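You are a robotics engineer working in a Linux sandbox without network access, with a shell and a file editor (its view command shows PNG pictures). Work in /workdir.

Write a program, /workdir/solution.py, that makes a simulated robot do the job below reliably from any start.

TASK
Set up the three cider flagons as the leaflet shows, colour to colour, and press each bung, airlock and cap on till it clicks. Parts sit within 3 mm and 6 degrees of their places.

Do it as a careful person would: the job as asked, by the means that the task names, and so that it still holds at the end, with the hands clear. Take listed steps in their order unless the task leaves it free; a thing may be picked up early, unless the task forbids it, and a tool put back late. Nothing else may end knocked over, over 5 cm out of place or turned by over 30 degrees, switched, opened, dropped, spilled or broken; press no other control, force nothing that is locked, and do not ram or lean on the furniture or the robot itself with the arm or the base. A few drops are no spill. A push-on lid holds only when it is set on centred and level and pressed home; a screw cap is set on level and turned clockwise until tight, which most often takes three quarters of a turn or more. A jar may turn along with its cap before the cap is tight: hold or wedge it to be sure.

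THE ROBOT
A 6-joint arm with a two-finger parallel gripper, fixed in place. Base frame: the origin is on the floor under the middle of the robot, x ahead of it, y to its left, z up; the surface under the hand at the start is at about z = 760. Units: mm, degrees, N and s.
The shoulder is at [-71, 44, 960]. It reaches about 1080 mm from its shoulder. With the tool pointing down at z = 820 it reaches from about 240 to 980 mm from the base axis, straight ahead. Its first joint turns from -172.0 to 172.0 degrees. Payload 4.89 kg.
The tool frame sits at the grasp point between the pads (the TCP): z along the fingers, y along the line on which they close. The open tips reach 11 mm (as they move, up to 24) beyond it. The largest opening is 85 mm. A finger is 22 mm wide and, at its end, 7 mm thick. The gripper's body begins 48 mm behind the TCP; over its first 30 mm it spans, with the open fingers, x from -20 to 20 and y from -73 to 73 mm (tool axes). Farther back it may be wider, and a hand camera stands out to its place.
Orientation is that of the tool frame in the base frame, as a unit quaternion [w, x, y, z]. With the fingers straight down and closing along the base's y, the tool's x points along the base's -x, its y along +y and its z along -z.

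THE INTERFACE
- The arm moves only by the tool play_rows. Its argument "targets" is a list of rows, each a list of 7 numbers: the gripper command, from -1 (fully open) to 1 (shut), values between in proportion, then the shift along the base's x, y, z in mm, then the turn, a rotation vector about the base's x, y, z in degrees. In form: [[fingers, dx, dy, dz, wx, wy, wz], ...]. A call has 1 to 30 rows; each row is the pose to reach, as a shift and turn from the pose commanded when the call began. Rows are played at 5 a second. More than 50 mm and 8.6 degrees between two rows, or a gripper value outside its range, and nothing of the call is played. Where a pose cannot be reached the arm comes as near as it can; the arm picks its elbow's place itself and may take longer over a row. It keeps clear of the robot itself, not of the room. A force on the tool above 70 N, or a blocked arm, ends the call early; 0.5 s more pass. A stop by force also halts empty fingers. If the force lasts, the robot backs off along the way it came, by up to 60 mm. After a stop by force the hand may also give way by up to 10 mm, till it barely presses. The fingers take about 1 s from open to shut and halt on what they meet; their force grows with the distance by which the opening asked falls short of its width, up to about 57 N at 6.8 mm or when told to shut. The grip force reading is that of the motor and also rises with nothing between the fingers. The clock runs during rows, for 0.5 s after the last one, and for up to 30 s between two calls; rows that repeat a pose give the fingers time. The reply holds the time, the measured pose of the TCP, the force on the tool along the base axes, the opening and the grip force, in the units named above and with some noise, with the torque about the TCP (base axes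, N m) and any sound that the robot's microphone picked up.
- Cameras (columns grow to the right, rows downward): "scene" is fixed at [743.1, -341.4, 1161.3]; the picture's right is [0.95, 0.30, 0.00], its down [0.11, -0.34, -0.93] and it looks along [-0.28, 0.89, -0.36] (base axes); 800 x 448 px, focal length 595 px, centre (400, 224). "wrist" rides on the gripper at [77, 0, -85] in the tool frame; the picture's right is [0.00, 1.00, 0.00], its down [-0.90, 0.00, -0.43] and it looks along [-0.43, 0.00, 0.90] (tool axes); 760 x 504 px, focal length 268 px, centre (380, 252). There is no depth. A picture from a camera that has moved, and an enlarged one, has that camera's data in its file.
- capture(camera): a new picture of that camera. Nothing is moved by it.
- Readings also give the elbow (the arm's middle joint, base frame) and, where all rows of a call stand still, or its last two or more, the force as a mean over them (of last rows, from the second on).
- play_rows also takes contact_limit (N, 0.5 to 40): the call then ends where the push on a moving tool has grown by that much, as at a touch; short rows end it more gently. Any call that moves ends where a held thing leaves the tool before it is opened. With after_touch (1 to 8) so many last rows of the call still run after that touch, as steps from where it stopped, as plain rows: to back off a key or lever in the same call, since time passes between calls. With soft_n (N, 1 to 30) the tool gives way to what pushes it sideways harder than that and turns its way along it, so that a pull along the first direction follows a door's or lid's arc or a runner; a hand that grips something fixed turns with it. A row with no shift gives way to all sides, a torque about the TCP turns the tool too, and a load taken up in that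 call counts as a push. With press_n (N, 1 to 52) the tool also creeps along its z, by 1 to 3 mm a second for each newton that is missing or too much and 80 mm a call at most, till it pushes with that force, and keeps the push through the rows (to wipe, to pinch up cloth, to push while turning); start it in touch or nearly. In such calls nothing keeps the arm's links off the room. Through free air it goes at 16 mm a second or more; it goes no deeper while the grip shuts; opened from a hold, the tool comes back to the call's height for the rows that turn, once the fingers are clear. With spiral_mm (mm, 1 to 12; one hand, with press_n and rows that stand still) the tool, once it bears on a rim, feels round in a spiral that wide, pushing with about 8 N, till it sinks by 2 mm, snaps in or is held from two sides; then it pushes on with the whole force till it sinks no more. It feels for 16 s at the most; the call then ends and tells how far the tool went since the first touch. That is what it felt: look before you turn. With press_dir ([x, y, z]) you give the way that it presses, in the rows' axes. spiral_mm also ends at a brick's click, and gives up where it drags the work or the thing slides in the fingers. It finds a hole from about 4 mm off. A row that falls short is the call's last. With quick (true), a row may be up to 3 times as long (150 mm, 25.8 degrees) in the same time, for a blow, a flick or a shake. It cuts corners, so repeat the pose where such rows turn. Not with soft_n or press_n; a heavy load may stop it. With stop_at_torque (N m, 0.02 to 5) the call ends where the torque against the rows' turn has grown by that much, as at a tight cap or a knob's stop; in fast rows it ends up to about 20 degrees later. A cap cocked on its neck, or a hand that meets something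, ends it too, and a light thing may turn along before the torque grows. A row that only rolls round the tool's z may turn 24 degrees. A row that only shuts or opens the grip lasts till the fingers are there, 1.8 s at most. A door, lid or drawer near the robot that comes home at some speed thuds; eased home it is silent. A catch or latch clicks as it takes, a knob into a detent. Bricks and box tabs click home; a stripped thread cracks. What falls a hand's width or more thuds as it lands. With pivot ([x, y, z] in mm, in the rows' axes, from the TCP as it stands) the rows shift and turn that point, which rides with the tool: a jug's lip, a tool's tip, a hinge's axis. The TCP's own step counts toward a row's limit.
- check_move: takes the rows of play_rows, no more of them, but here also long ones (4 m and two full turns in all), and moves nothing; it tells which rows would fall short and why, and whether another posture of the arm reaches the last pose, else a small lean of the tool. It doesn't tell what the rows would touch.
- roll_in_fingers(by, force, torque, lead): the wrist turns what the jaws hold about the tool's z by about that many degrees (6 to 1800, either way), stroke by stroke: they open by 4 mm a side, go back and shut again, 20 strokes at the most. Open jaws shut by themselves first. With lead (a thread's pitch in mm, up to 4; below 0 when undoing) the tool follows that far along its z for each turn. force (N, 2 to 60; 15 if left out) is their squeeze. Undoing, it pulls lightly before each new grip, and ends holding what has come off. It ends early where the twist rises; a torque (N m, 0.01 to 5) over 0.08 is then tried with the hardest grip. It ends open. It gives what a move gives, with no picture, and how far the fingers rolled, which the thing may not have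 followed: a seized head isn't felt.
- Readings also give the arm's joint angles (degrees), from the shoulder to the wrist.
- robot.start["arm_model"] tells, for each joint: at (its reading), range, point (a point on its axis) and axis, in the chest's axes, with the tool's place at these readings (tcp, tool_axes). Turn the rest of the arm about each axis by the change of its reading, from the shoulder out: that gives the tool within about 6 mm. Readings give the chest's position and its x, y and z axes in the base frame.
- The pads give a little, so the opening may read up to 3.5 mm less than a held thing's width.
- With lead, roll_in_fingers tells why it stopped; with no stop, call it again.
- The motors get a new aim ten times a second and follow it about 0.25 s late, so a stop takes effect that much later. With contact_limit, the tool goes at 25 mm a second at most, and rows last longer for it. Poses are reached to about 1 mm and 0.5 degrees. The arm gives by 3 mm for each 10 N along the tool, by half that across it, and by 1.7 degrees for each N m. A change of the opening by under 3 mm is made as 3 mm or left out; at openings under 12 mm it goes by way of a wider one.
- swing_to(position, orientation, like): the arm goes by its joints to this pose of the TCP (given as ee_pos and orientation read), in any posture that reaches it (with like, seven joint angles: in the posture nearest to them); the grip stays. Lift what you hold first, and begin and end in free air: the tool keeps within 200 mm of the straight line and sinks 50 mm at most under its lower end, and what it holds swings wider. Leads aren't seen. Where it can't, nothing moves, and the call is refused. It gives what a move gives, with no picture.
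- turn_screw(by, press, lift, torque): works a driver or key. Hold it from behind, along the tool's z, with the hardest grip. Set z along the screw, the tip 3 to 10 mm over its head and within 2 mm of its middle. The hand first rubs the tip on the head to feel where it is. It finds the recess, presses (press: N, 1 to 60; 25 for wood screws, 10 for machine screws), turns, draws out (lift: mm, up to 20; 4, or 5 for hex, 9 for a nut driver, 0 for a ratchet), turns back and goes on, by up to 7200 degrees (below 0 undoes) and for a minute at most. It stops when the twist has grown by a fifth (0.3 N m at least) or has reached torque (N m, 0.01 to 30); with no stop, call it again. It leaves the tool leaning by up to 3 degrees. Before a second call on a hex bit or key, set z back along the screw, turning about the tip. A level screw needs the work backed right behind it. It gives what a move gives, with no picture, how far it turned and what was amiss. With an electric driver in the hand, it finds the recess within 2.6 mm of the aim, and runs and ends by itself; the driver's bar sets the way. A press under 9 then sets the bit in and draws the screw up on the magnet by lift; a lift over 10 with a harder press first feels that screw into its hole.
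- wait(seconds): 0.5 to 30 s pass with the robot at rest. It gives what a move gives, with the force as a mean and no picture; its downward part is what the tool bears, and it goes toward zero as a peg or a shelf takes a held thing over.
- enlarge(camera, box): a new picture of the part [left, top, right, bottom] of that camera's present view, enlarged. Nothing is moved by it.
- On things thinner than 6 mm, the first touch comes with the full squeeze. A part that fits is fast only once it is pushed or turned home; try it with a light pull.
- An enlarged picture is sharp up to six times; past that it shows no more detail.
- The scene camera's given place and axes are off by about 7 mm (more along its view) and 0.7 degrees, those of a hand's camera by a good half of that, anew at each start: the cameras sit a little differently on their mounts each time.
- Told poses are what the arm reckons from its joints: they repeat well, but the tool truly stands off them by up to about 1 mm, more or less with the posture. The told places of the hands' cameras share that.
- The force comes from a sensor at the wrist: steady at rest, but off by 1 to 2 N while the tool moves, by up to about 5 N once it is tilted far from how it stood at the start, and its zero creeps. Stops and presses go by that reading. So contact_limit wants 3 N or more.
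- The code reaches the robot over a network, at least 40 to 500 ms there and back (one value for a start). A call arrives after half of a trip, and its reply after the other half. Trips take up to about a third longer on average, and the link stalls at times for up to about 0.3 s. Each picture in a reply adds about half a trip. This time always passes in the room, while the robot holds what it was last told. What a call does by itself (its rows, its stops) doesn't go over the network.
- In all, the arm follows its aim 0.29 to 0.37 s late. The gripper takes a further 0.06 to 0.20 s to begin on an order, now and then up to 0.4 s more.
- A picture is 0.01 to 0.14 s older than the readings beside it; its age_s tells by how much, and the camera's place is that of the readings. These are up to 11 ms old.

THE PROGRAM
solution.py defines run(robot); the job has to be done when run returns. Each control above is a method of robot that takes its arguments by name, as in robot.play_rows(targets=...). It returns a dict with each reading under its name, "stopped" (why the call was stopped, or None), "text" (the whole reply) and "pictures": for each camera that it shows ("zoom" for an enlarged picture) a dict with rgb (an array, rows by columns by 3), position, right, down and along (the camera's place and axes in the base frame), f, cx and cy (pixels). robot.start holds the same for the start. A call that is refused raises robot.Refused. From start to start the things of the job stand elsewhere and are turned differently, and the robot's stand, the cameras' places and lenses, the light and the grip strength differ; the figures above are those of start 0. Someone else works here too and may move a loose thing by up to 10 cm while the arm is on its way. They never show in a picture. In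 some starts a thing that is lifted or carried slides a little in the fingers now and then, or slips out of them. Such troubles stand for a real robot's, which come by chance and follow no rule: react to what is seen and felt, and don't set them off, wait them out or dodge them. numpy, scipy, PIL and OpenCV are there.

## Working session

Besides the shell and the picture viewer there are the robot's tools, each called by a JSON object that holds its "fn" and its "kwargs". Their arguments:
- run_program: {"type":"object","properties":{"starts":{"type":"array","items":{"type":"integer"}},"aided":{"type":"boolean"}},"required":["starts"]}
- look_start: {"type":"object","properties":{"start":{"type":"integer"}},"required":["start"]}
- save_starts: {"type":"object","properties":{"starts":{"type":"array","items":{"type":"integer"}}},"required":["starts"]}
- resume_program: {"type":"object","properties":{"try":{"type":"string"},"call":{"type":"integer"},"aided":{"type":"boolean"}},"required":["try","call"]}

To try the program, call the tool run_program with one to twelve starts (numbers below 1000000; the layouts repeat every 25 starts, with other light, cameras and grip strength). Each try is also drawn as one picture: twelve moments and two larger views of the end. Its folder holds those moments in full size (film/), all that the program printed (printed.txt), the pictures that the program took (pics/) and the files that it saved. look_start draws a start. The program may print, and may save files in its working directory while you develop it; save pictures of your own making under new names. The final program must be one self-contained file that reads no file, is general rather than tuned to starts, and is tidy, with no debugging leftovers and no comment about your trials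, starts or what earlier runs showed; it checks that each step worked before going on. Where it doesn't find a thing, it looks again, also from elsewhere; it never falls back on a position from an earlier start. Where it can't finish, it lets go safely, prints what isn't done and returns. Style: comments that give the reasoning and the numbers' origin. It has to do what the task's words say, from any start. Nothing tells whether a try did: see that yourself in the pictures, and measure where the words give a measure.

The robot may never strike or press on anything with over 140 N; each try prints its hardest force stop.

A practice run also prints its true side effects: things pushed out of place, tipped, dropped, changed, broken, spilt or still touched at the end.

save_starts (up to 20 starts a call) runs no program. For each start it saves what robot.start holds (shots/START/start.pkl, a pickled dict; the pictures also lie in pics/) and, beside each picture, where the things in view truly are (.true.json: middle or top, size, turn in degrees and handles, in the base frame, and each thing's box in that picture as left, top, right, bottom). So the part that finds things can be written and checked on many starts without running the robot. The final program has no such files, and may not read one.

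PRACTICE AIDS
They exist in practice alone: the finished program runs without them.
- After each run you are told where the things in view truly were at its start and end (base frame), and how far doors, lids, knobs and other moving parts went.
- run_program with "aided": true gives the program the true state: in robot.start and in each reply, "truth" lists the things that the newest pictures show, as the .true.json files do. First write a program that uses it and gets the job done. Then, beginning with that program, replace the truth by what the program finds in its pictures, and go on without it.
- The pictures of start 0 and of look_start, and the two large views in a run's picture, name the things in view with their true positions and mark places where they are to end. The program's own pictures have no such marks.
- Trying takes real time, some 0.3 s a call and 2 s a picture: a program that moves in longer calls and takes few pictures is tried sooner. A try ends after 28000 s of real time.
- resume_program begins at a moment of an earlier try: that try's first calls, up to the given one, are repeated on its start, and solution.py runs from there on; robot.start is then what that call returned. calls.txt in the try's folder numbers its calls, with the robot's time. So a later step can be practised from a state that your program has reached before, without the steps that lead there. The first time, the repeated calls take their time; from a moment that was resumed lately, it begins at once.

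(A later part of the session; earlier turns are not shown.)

View /workdir/v/scene_0.png

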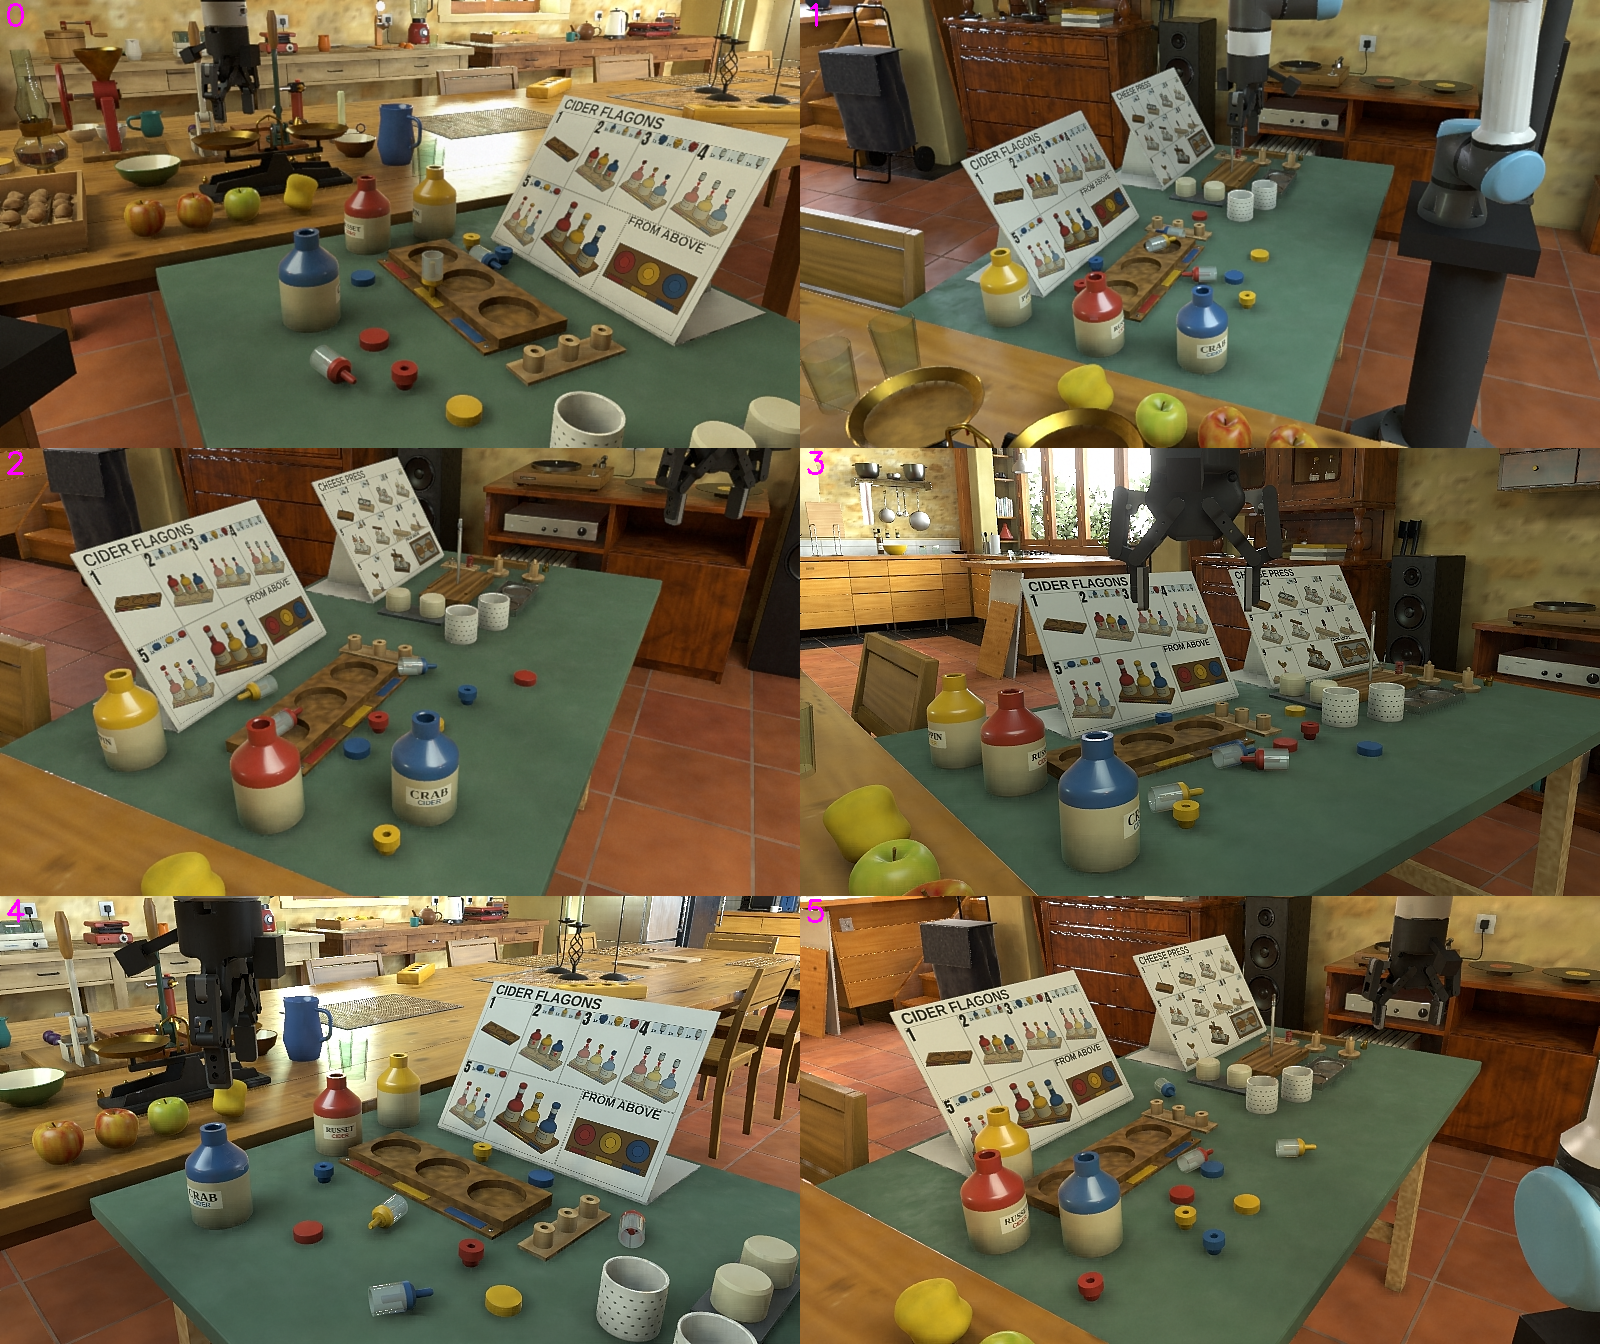

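View /workdir/v/scene_6.png

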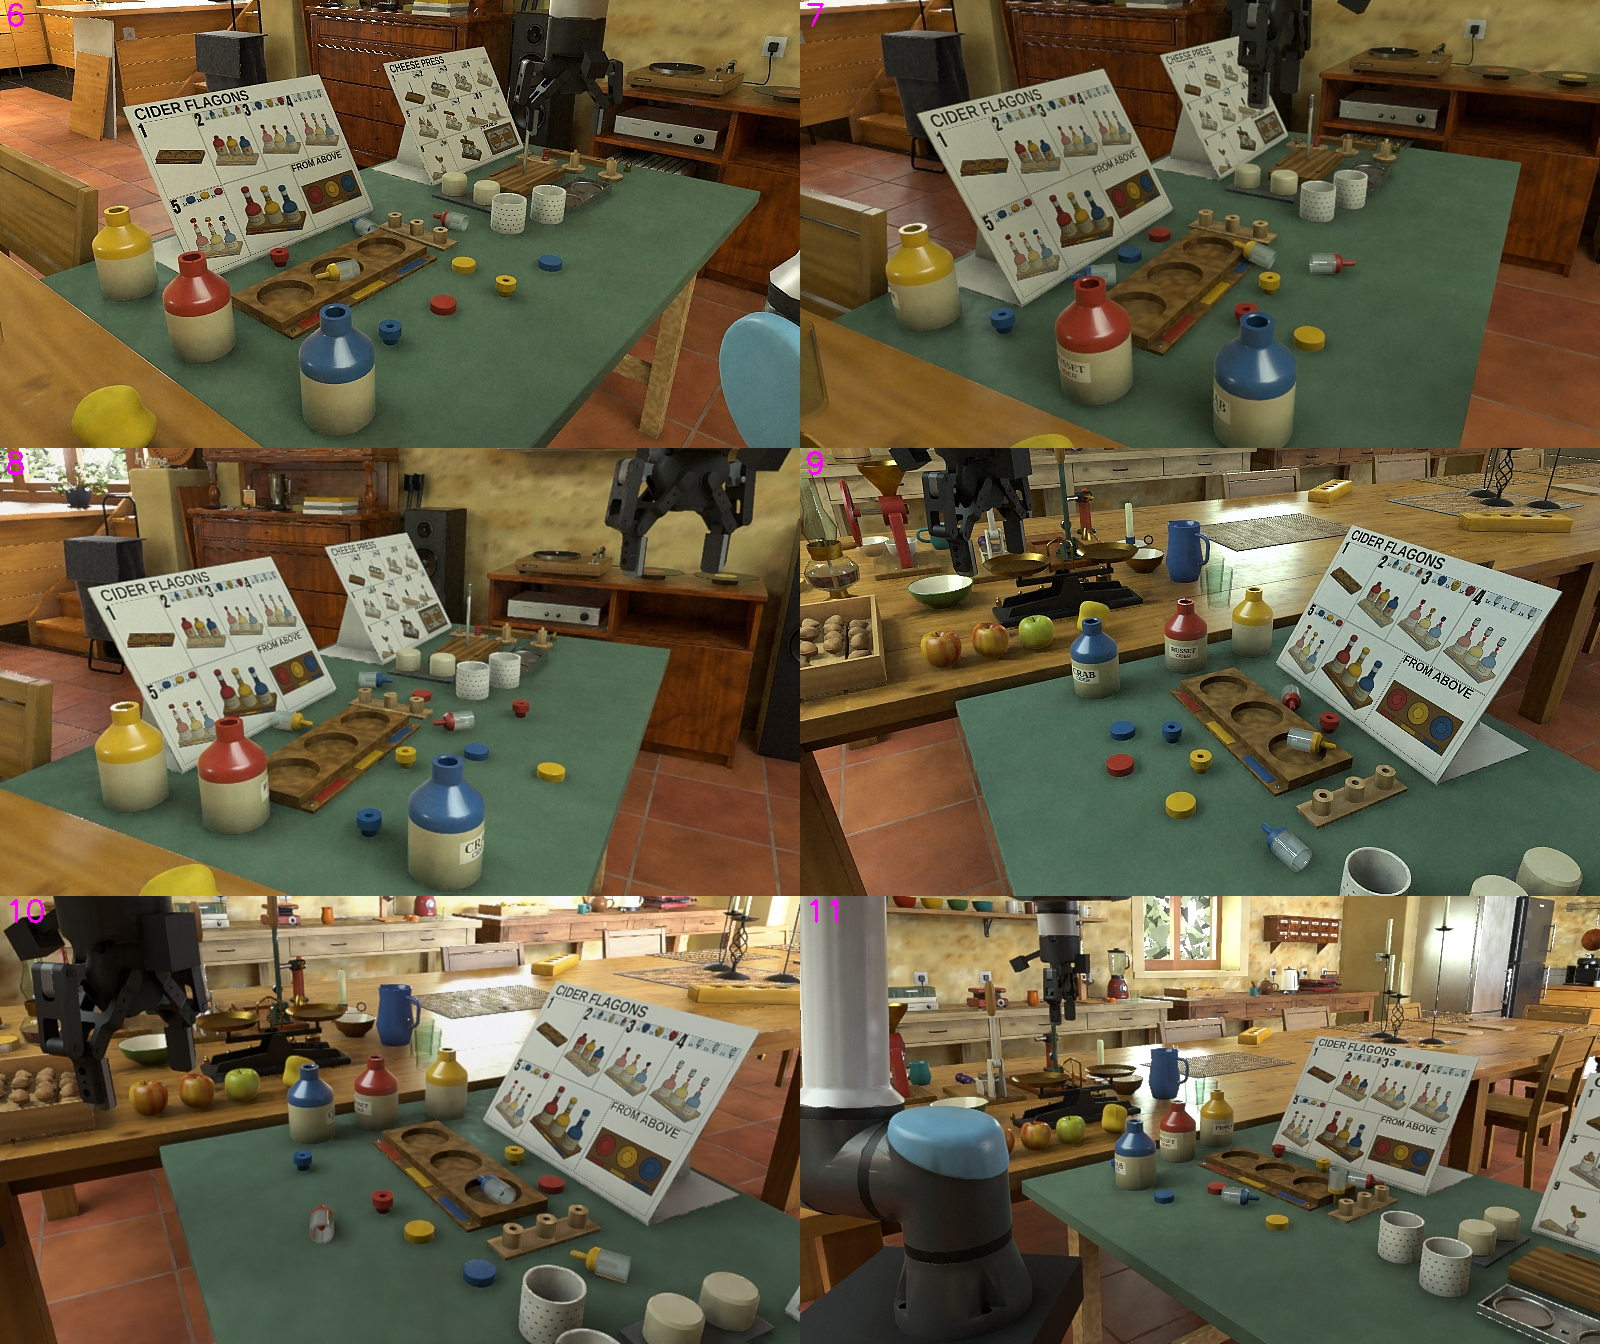

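View /workdir/v/scene_12.png

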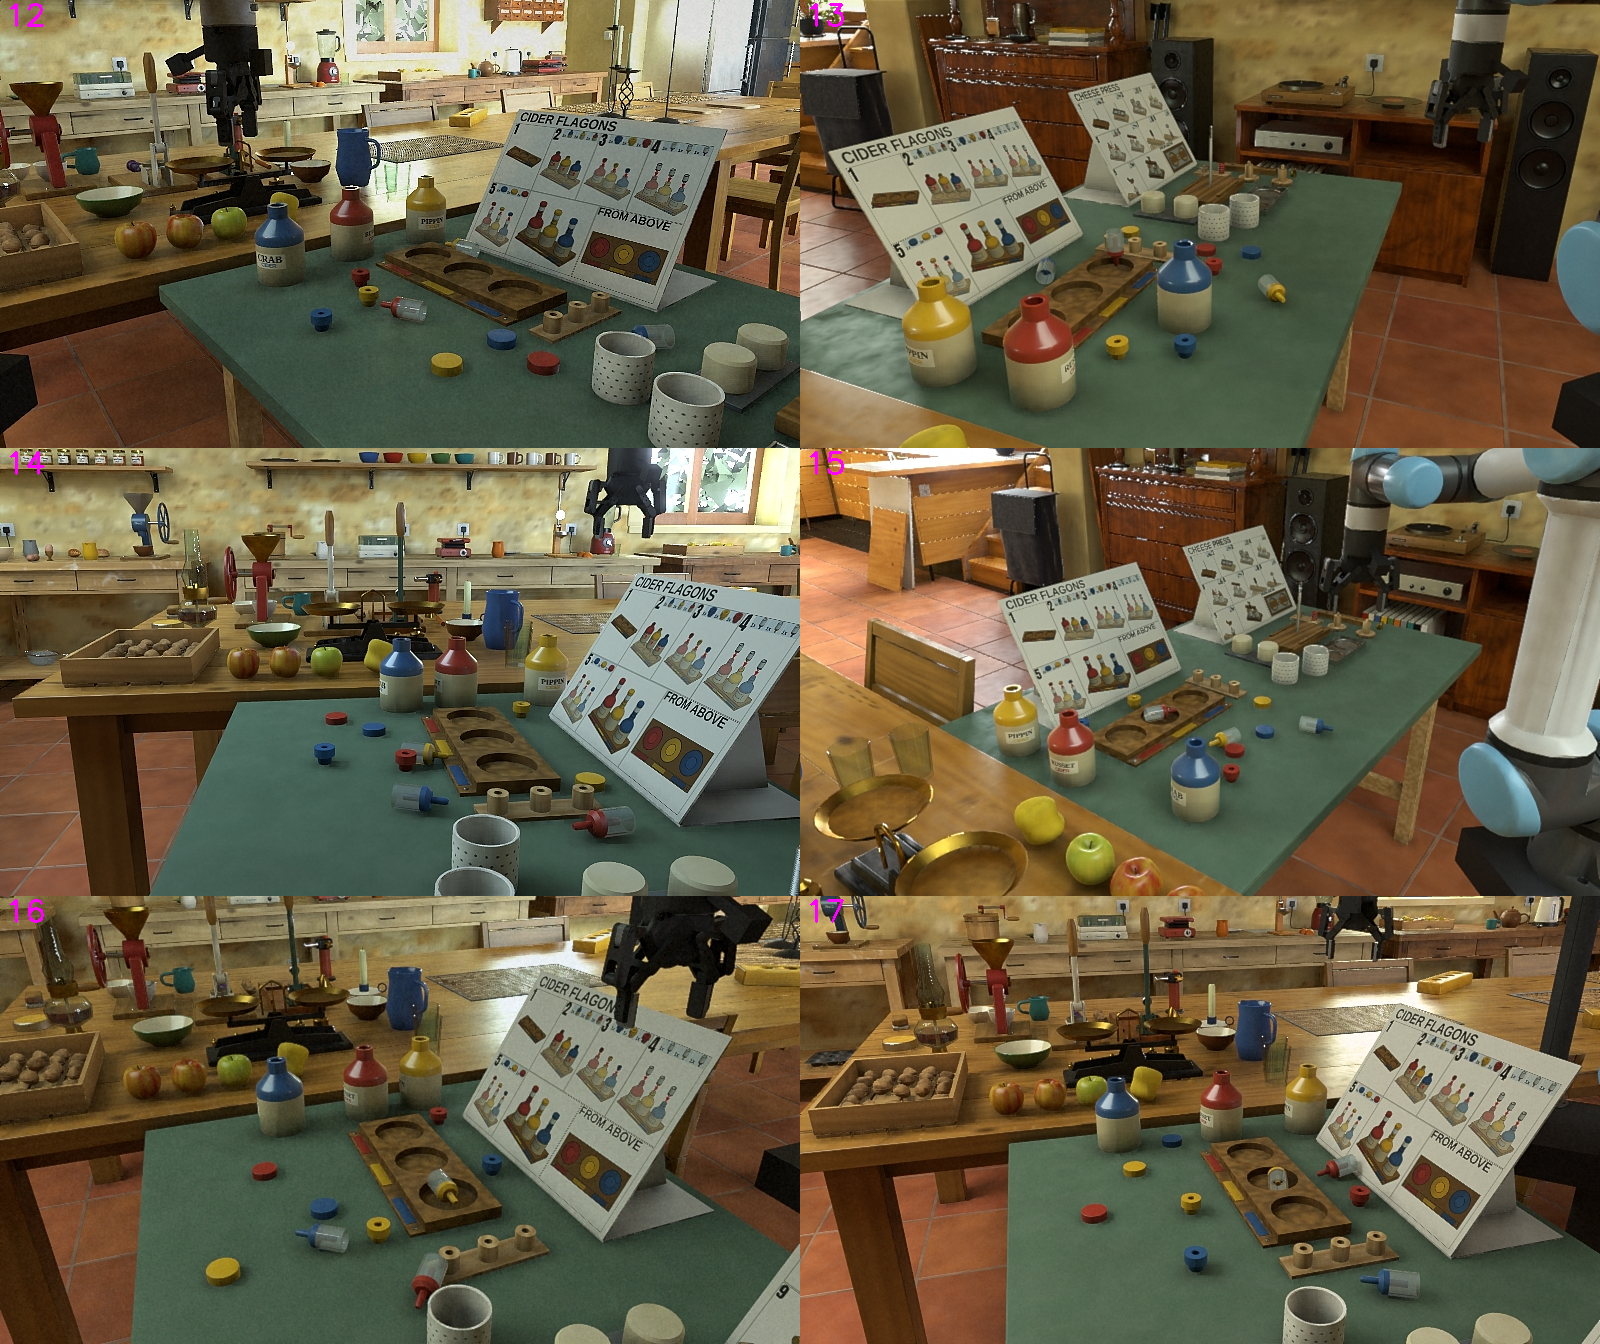

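View /workdir/v/scene_18.png

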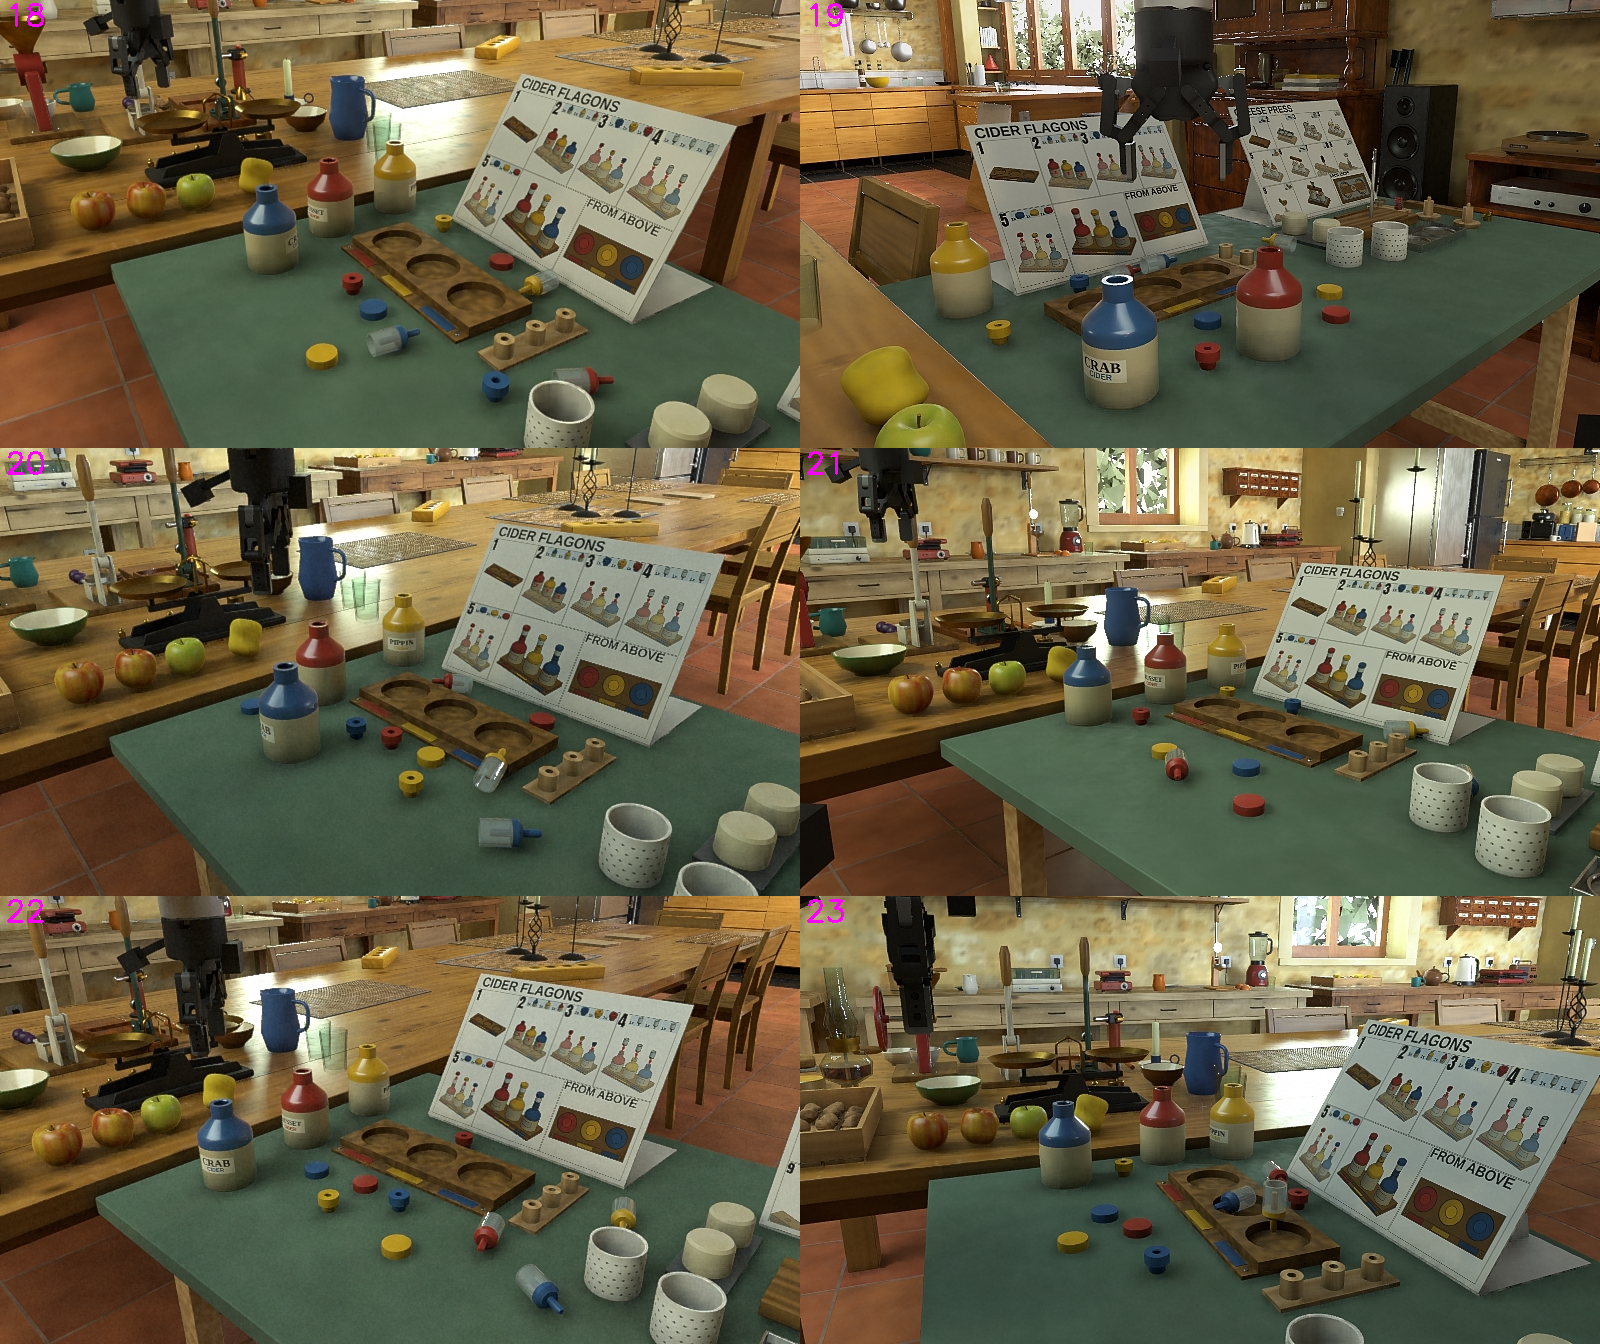

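```bash
cd /workdir; python3 - <<'E'
import json
for i in range(25):
    d={}
    for c in ['scene','wrist']:
        for t in json.load(open(f'shots/{i}/pics/000_{c}.true.json'))['things']:
            d[(t['name'],tuple(t['centre']))]=t
    s=''
    for (n,c),t in sorted(d.items()):
        if n in('airlock',): s+=f" A{[int(x) for x in c]}y{t['yaw']:.0f}t{t['tilt']}"
        elif n in('bung','dust cap','stoneware flagon'):
            if t['tilt'] or t['foot_top_z'][0]!=740: s+=f" {n}!{c}t{t['tilt']}"
    print(i,s)
    if i==1:
        for k,t in d.items():
            if k[0] not in ('airlock','bung','dust cap','stoneware flagon'): print(t)
names=set()
for i in range(25):
    for c in ['scene','wrist']:
        for t in json.load(open(f'shots/{i}/pics/000_{c}.true.json'))['things']: names.add((t['name'],tuple(t.get('size',[]))))
print(sorted(names))
E
```

```text
0  A[482, 212, 756]y-30t90 A[538, 443, 782]y-22t0 A[599, 583, 756]y46t90
1  A[535, 415, 756]y-68t91 A[663, 316, 762]y148t90 A[673, 253, 756]y95t90
{'name': 'airlock stand', 'centre': [668.0, 215.0, 755.0], 'size': [44.0, 160.0, 30.0], 'yaw': -90.0, 'tilt': 0, 'foot_top_z': [740.0, 770.0], 'box': [262, 263, 301, 341]}
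{'name': 'cheese mould', 'centre': [558.0, 68.0, 771.0], 'size': [65.0, 65.0, 62.0], 'yaw': -90.0, 'tilt': 0, 'foot_top_z': [740.0, 802.0], 'box': [129, 227, 203, 283]}
2  A[707, 591, 764]y128t93 A[826, 331, 757]y-134t81 A[828, 624, 756]y121t90
3  A[451, 489, 756]y-151t90 A[592, 376, 756]y-177t90 A[613, 417, 756]y-142t90
4  A[569, 349, 756]y-120t90 A[598, 174, 756]y16t90 A[901, 339, 756]y70t90
5  A[660, 196, 756]y-98t90 A[661, 376, 756]y-147t91 A[986, 379, 756]y-164t90
6  A[631, 492, 763]y-64t92 A[837, 446, 756]y35t90 A[857, 273, 756]y52t90
7  A[560, -223, 756]y-151t90 A[683, -187, 764]y-178t104 A[870, -6, 756]y39t90
8  A[723, 374, 756]y87t90 A[804, 636, 756]y-128t90 A[982, 438, 756]y-115t90
9  A[736, 588, 760]y25t97 A[772, 255, 756]y141t90 A[785, 466, 763]y174t92
10  A[555, 296, 756]y115t90 A[762, 455, 762]y48t90 A[922, 320, 756]y169t90
11  A[372, 479, 756]y-10t90 A[553, 502, 775]y126t0 A[626, 592, 756]y-22t90
12  A[558, 403, 756]y162t90 A[633, 699, 756]y147t90 A[892, 344, 756]y-168t90
13  A[572, 287, 756]y175t90 A[794, 502, 781]y120t0 A[811, 626, 756]y-16t90
14  A[0, 533, 756]y97t90 A[90, 729, 756]y-113t90 A[240, 699, 756]y-25t90
15  A[539, 439, 756]y31t91 A[572, 230, 756]y-120t90 A[663, 558, 762]y-165t90
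16  A[109, 692, 757]y162t80 A[246, 789, 756]y55t90 A[282, 593, 762]y-90t90
17  A[337, -470, 757]y-132t79 A[427, -542, 762]y115t90 A[615, -312, 756]y-72t90
18  A[601, 328, 756]y39t90 A[778, 507, 756]y-131t90 A[839, 292, 756]y17t90
19  A[651, 622, 756]y-40t90 A[714, 568, 756]y-50t90 A[854, 349, 756]y59t90
20  A[691, 705, 760]y73t99 A[743, 430, 763]y-118t102 A[751, 299, 756]y0t90
21  A[519, 344, 756]y-85t90 A[890, 518, 756]y86t90 A[900, 301, 756]y-103t90
22  A[704, 320, 756]y-30t90 A[749, 201, 756]y-71t90 A[899, 350, 756]y-113t90
23  A[795, -9, 763]y-50t91 A[821, -87, 781]y-37t0 A[915, 73, 756]y-96t90
24  A[680, 199, 756]y88t90 A[688, 503, 763]y151t92 A[696, 642, 756]y-24t90
[('airlock', (32.0, 32.0, 70.0)), ('airlock stand', (44.0, 160.0, 30.0)), ('apple', (70.0, 70.0, 61.0)), ('apple', (73.0, 71.0, 65.0)), ('apple', (74.0, 72.0, 65.0)), ('bung', (31.0, 31.0, 26.0)), ('cheese mould', (65.0, 65.0, 62.0)), ('cider flagons leaflet', (420.0, 193.0, 265.0)), ('curd', (55.0, 55.0, 42.0)), ('dust cap', (40.0, 40.0, 13.0)), ('quince', (80.0, 77.0, 81.0)), ('right balance pan', ()), ('stoneware flagon', (84.0, 84.0, 135.0)), ('tumbler', (66.0, 57.0, 95.0))]
```

```bash
cd /workdir; cat > solution.py <<'E'
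import numpy as np
from PIL import Image
def run(robot):
    print(robot.start.keys())
    for i,b in enumerate([[490,90,800,345],[540,95,680,190],[640,110,790,230],[490,170,620,290],[580,205,720,320],[300,320,440,400],[370,225,580,360],[260,215,380,340],[490,310,640,395]]):
        r=robot.enlarge(camera='scene',box=b)
        z=r['pictures']['zoom']
        print(r.keys(),{k:(v if k!='rgb' else v.shape) for k,v in z.items()})
        print(r['text'])
        Image.fromarray(z['rgb']).save(f'z{i}.png')
    print(robot.start.get('truth'))
E
```

```text
(no output)
```

{"fn": "run_program", "kwargs": {"starts": [0], "aided": true}}

```text
start 0: the program ran to its end; ended at 3 s after 9 calls; force stops 0; side effects: none; picture: runs/004_start0/film.png
truly, at the start (base frame, mm): stoneware flagon middle [369.0, 611.0, 807.0], turned -30.0 degrees; stoneware flagon middle [467.0, 716.0, 807.0], turned -61.0 degrees; stoneware flagon middle [387.0, 336.0, 807.0], turned 125.0 degrees; bung middle [563.0, 225.0, 753.0], turned -35.0 degrees; airlock middle [482.0, 212.0, 756.0], turned -30.0 degrees; dust cap middle [496.0, 302.0, 746.0], turned 50.0 degrees; bung middle [554.0, 659.0, 753.0], turned -140.0 degrees; airlock middle [538.0, 443.0, 782.0], turned -22.0 degrees; dust cap middle [643.0, 195.0, 746.0], turned -136.0 degrees; bung middle [619.0, 617.0, 753.0], turned -109.0 degrees; airlock middle [599.0, 583.0, 756.0], turned 46.0 degrees; dust cap middle [413.0, 472.0, 746.0], turned -5.0 degrees; apple middle [98.0, 623.0, 791.0], turned -145.0 degrees; apple middle [35.0, 559.0, 792.0], turned 130.0 degrees; quince middle [187.0, 704.0, 801.0], turned 44.0 degrees; right balance pan middle [-18.0, 760.0, 877.0], turned to 0.0 degrees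 (shut -10.0, open 10.0)
truly, at the end (base frame, mm): stoneware flagon middle [369.0, 611.0, 807.0], turned -30.0 degrees; stoneware flagon middle [467.0, 716.0, 807.0], turned -61.0 degrees; stoneware flagon middle [387.0, 336.0, 807.0], turned 125.0 degrees; bung middle [563.0, 225.0, 753.0], turned -35.0 degrees; airlock middle [482.0, 212.0, 756.0], turned -30.0 degrees; dust cap middle [496.0, 302.0, 746.0], turned 50.0 degrees; bung middle [554.0, 659.0, 753.0], turned -140.0 degrees; airlock middle [538.0, 443.0, 782.0], turned -22.0 degrees; dust cap middle [643.0, 195.0, 746.0], turned -136.0 degrees; bung middle [619.0, 617.0, 753.0], turned -109.0 degrees; airlock middle [599.0, 583.0, 756.0], turned 46.0 degrees; dust cap middle [413.0, 472.0, 746.0], turned -5.0 degrees; apple middle [98.0, 623.0, 791.0], turned -145.0 degrees; apple middle [35.0, 559.0, 792.0], turned 130.0 degrees; quince middle [187.0, 704.0, 801.0], turned 44.0 degrees; right balance pan middle [-18.0, 760.0, 877.0], turned to 0.0 degrees (shut -10.0, open 10.0)
truly, parts that move: right balance pan turns from -10 (shut) to 10 (open) degrees: 0 at the start, 0 to 0 on the way, 0 at the end
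y([0.9526, 0.3042, 0.    ]), 'down': array([ 0.1096, -0.3431, -0.9329]), 'along': array([-0.2837,  0.8887, -0.3602]), 'f': 3137.0, 'cx': -469.6, 'cy': -453.3, 'age_s': 0.033, 'rgb': (448, 800, 3)}
5.27 times; it has an f, cx and cy of its own
[{'name': 'stoneware flagon', 'centre': [369.0, 611.0, 807.0], 'size': [84.0, 84.0, 135.0], 'yaw': -30.0, 'tilt': 0, 'foot_top_z': [740.0, 875.0]}, {'name': 'stoneware flagon', 'centre': [467.0, 716.0, 807.0], 'size': [84.0, 84.0, 135.0], 'yaw': -61.0, 'tilt': 0, 'foot_top_z': [740.0, 875.0]}, {'name': 'stoneware flagon', 'centre': [387.0, 336.0, 807.0], 'size': [84.0, 84.0, 135.0], 'yaw': 125.0, 'tilt': 0, 'foot_top_z': [740.0, 875.0]}, {'name': 'bung', 'centre': [563.0, 225.0, 753.0], 'size': [31.0, 31.0, 26.0], 'yaw': -35.0, 'tilt': 0, 'foot_top_z': [740.0, 766.0]}, {'name': 'airlock', 'centre': [482.0, 212.0, 756.0], 'size': [32.0, 32.0, 70.0], 'yaw': -30.0, 'tilt': 90, 'foot_top_z': [740.0, 772.0]}, {'name': 'dust cap', 'centre': [496.0, 302.0, 746.0], 'size': [40.0, 40.0, 13.0], 'yaw': 50.0, 'tilt': 0, 'foot_top_z': [740.0, 753.0]}, {'name': 'bung', 'centre': [554.0, 659.0, 753.0], 'size': [31.0, 31.0, 26.0], 'yaw': -140.0, 'tilt': 0, 'foot_top_z': [740.0, 766.0]}, {'name': 'airlock', 'centre': [538.0, 443.0, 782.0], 'size': [32.0, 32.0, 70.0], 'yaw': -22.0, 'tilt': 0, 'foot_top_z': [747.0, 817.0]}, {'name': 'dust cap', 'centre': [643.0, 195.0, 746.0], 'size': [40.0, 40.0, 13.0], 'yaw': -136.0, 'tilt': 0, 'foot_top_z': [740.0, 753.0]}, {'name': 'bung', 'centre': [619.0, 617.0, 753.0], 'size': [31.0, 31.0, 26.0], 'yaw': -109.0, 'tilt': 0, 'foot_top_z': [740.0, 766.0]}, {'name': 'airlock', 'centre': [599.0, 583.0, 756.0], 'size': [32.0, 32.0, 70.0], 'yaw': 46.0, 'tilt': 90, 'foot_top_z': [737.0, 774.0]}, {'name': 'dust cap', 'centre':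 [413.0, 472.0, 746.0], 'size': [40.0, 40.0, 13.0], 'yaw': -5.0, 'tilt': 0, 'foot_top_z': [740.0, 753.0]}, {'name': 'apple', 'centre': [98.0, 623.0, 791.0], 'size': [70.0, 70.0, 61.0], 'yaw': -145.0, 'tilt': 0, 'foot_top_z': [760.0, 821.0]}, {'name': 'apple', 'centre': [35.0, 559.0, 792.0], 'size': [73.0, 71.0, 65.0], 'yaw': 130.0, 'tilt': 0, 'foot_top_z': [760.0, 825.0]}, {'name': 'quince', 'centre': [187.0, 704.0, 801.0], 'size': [80.0, 77.0, 81.0], 'yaw': 44.0, 'tilt': 0, 'foot_top_z': [760.0, 841.0]}, {'name': 'right balance pan', 'centre': [-18.0, 760.0, 877.0], 'moves': 'turns', 'axis': [0.71, -0.71, 0.0], 'pivot': [-18.0, 760.0, 840.0], 'now': 0.0, 'shut_open': [-10.0, 10.0]}]
```

```bash
cd /workdir; ls -R runs/004_start0; cat runs/004_start0/calls.txt; cd runs/004_start0; python3 -c "
from PIL import Image
import numpy as np
ims=[Image.open(f'z{i}.png') for i in range(9)]
print([i.size for i in ims])
W=Image.new('RGB',(1600,1344))
for k,i in enumerate(range(0,5)): W.paste(ims[i],((k%2)*800,(k//2)*448))
W.save('/workdir/v/a.png')
W=Image.new('RGB',(1600,896))
for k,i in enumerate(range(5,9)): W.paste(ims[i],((k%2)*800,(k//2)*448))
W.save('/workdir/v/b.png')
"
```

```text
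runs/004_start0:
calls.txt
film
film.png
pics
printed.txt
solution.py
z0.png
z1.png
z2.png
z3.png
z4.png
z5.png
z6.png
z7.png
z8.png

runs/004_start0/film:
00_0s.png
01_0s.png
02_0s.png
03_0s.png
04_0s.png
05_0s.png
06_3s.png
07_3s.png
08_3s.png
09_3s.png
10_3s.png
11_3s.png

runs/004_start0/pics:
000_scene.json
000_scene.png
000_wrist.json
000_wrist.png
001_zoom.json
001_zoom.png
002_zoom.json
002_zoom.png
003_zoom.json
003_zoom.png
004_zoom.json
004_zoom.png
005_zoom.json
005_zoom.png
006_zoom.json
006_zoom.png
007_zoom.json
007_zoom.png
008_zoom.json
008_zoom.png
009_zoom.json
009_zoom.png
1 0.1 s enlarge
2 0.4 s enlarge
3 0.7 s enlarge
4 0.9 s enlarge
5 1.3 s enlarge
6 1.6 s enlarge
7 1.9 s enlarge
8 2.2 s enlarge
9 2.5 s enlarge
[(800, 448), (800, 448), (800, 448), (800, 448), (800, 448), (800, 448), (800, 448), (800, 448), (800, 448)]
```

View /workdir/v/a.png

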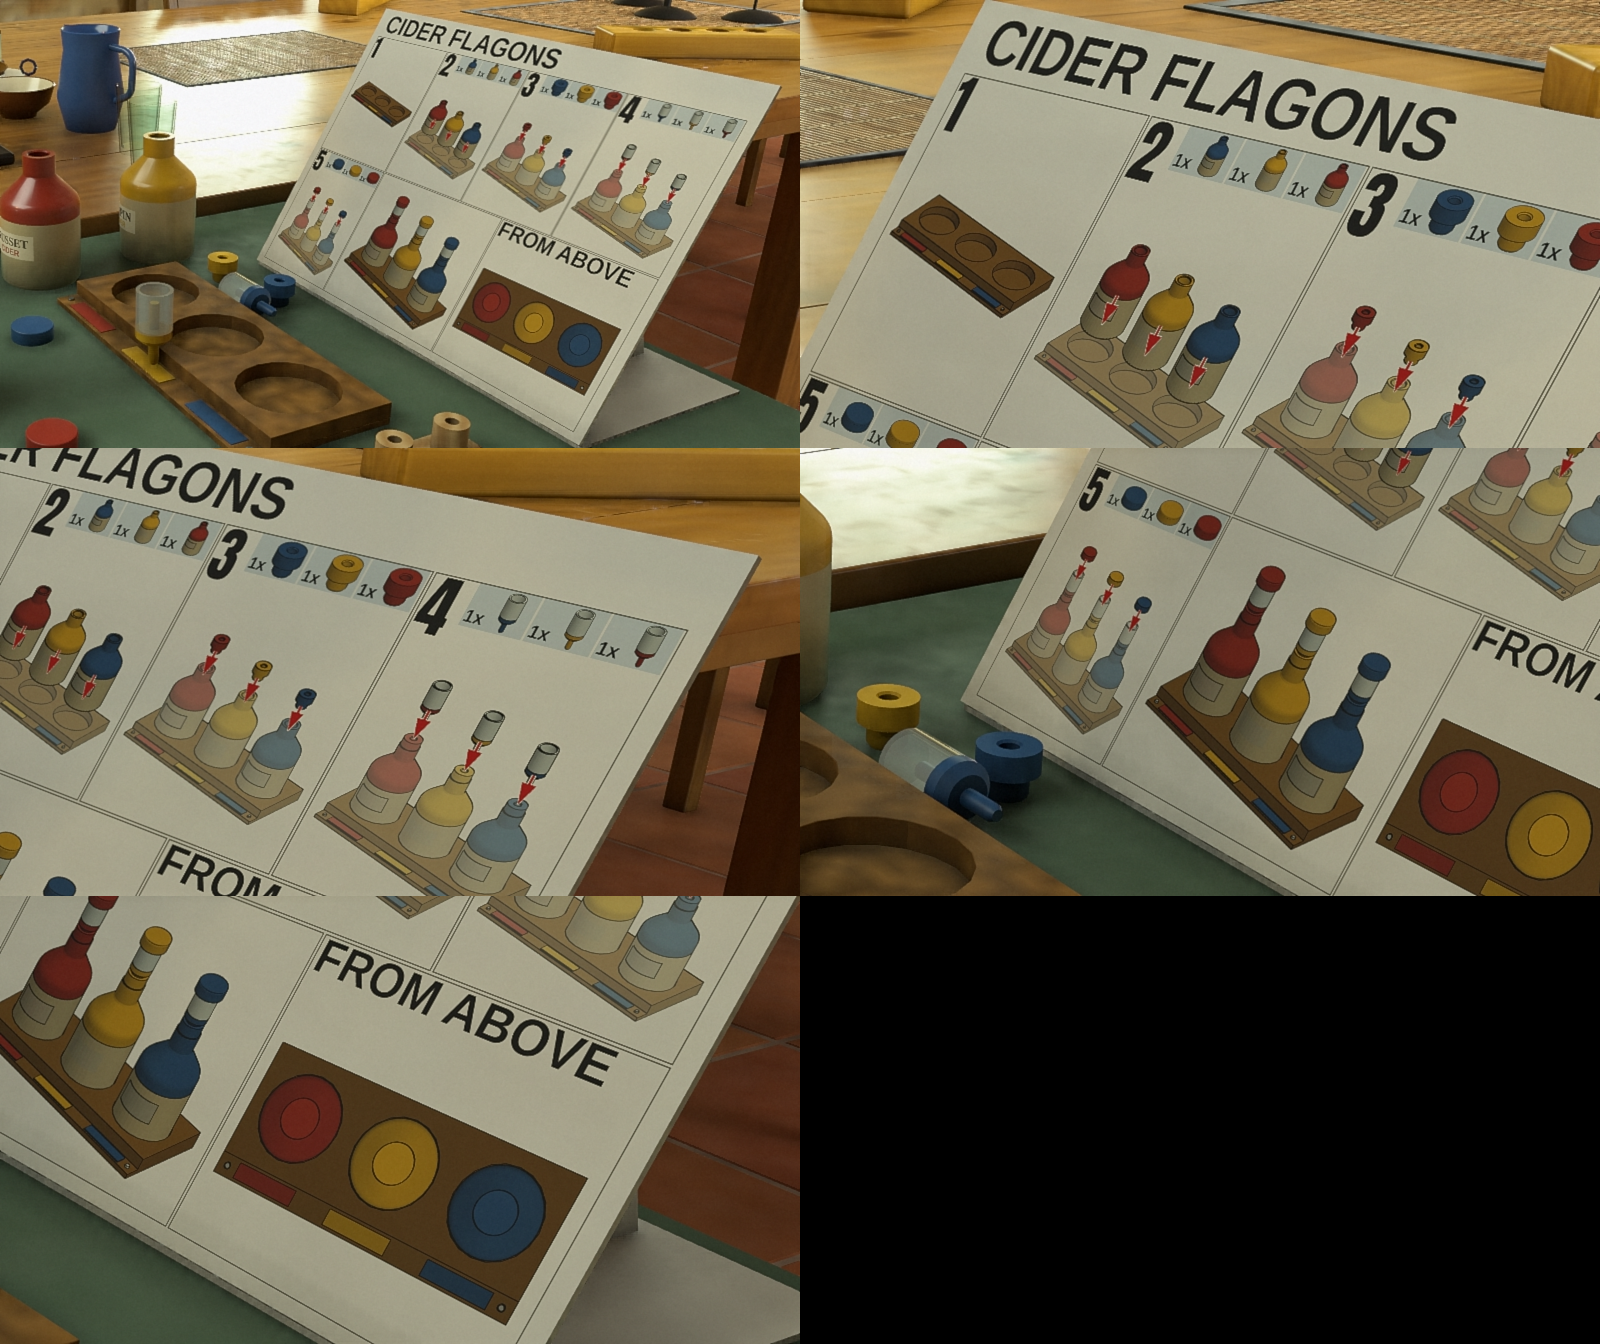

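View /workdir/v/b.png

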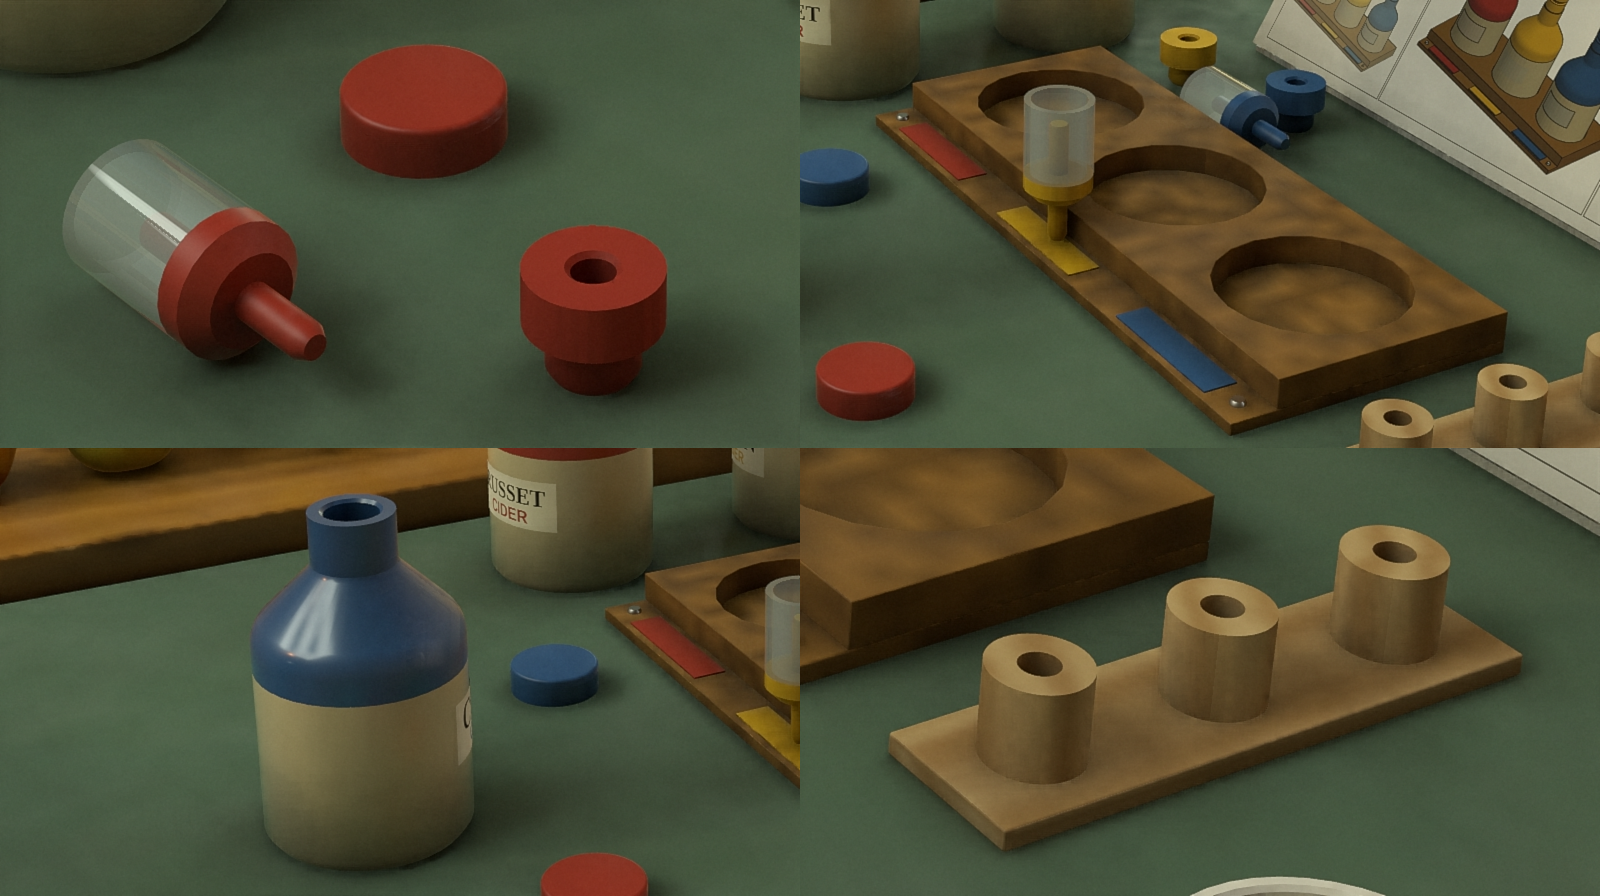

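```bash
mkdir -p /workdir/src && cd /workdir && cat > src/xlib.py <<'E'
import numpy as np, pickle, time
from scipy.spatial.transform import Rotation as Rot
def q2R(q): return Rot.from_quat([q[1],q[2],q[3],q[0]]).as_matrix()
def Rz(a): return Rot.from_euler('z',a,degrees=True).as_matrix()
def Ry(a): return Rot.from_euler('y',a,degrees=True).as_matrix()
def Rx(a): return Rot.from_euler('x',a,degrees=True).as_matrix()
DOWN=np.diag([-1.,1,-1])
def down(yaw,tilt=0): return Rz(yaw)@DOWN@Ry(tilt)
class X:
    def __init__(s,robot):
        s.r=robot; s.last=robot.start; s.g=-1; s.n=0; s.log=[]
        s.cp=np.array(s.last['ee_pos']); s.cR=q2R(s.last['orientation'])
    @property
    def p(s): return np.array(s.last['ee_pos'])
    @property
    def R(s): return q2R(s.last['orientation'])
    def show(s,tag=''):
        l=s.last
        print(tag,'t',l['clock'],'p',l['ee_pos'],'cmd',s.cp.round(1),'F',l['force'],'T',l['wrist_torque'],'gap',l['finger_gap'],l['gripper_force'],'stop',l['stopped'],[x for x in l['text'].split('\n') if x.split(':')[0] not in ('clock','ee_pos','orientation','force','wrist_torque','finger_gap','gripper_force','joint angles','elbow','chest position','chest axes')])
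    def go(s,p=None,R=None,step=45,hold=0,g=None,**kw):
        p=s.cp if p is None else np.array(p,float); R=s.cR if R is None else R
        if g is not None: s.g=g
        d=p-s.cp; w=Rot.from_matrix(R@s.cR.T).as_rotvec(degrees=True)
        n=int(max(1,np.ceil(np.linalg.norm(d)/step),np.ceil(np.linalg.norm(w)/8)))
        if n+hold>30:
            s.go(s.cp+d/2,Rot.from_rotvec(w/2,degrees=True).as_matrix()@s.cR,step,0,**kw)
            if s.last['stopped']: return s.last
            return s.go(p,R,step,hold,**kw)
        rows=[[s.g,*(d*min(i,n)/n),*(w*min(i,n)/n)] for i in range(1,n+1+hold)]
        s.last=s.r.play_rows(targets=[[float(x) for x in r] for r in rows],**kw)
        if s.last['stopped'] or 'press_n' in kw: s.cp,s.cR=s.p,s.R
        else: s.cp,s.cR=p,R
        return s.last
    def grip(s,gap): return s.go(g=float(np.clip(1-2*gap/85,-1,1)),hold=1)
    def pic(s,cam='wrist',box=None,tag=''):
        r=s.r.capture(camera=cam) if box is None else s.r.enlarge(camera=cam,box=[int(b) for b in box])
        p=dict(r['pictures'][cam if box is None else 'zoom']); p['rgb']=np.array(p['rgb'])
        p.update(tcp=s.p,R=s.R,gap=s.last['finger_gap'],q=s.last['joint angles'],tag=tag,cam=cam,truth=r.get('truth'))
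        s.log.append(p); return p
    def zoom(s,cam,P,rad,tag=''):
        c=s.r.start['pictures']['scene'] if cam=='scene' else None
        if c is None:
            pos=s.p+s.R@[77,0,-85]; A=np.array([[0,1,0],[-.903,0,-.43],[-.43,0,.903]])@s.R.T; f,cx,cy=267.6,380,252
        else: pos=c['position']; A=np.array([c['right'],c['down'],c['along']]); f,cx,cy=c['f'],c['cx'],c['cy']
        v=A@(np.array(P)-pos); u=cx+f*v[0]/v[2]; w=cy+f*v[1]/v[2]; r=f*rad/v[2]
        return s.pic(cam,[max(0,u-r),max(0,w-r),min(2*cx,u+r),min(2*cy,w+r)],tag)
    def save(s): pickle.dump(s.log,open('log.pkl','wb'))
E
cat > src/e1.py <<'E'
def run(robot):
    x=X(robot); t=time.time()
    x.go([118,596,1120]); print(x.last.keys(), x.last['pictures'].keys(), time.time()-t); print(x.last['text'])
    for p,yaw in (([500,430,1120],0),([500,430,1120],90),([520,480,1120],170),([520,480,1120],80),([500,430,1120],-60)):
        x.go(p,down(yaw),hold=1); x.show(); print(x.last['joint angles'],time.time()-t); x.pic(tag='survey'); print(time.time()-t)
    x.go([500,300,1000],down(17),hold=1); x.pic('scene'); x.zoom('scene',[500,300,1080],140); x.pic()
    x.go([500,300,1000],down(107),hold=1); x.zoom('scene',[500,300,1080],140); x.pic()
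    for g in (60,40,31,20,0):
        x.grip(g); x.show(); x.zoom('scene',[500,300,1020],80); x.pic()
    x.grip(85)
    x.go([520,260,900],down(17),hold=1); x.pic(); x.pic('scene')
    x.go([560,440,920],down(45),hold=1); x.pic(); x.pic('scene')
    x.go([560,440,1000],down(45,-35),hold=1); x.pic(); x.pic('scene')
    x.save()
E
cat src/xlib.py src/e1.py > solution.py
```

```text
(no output)
```

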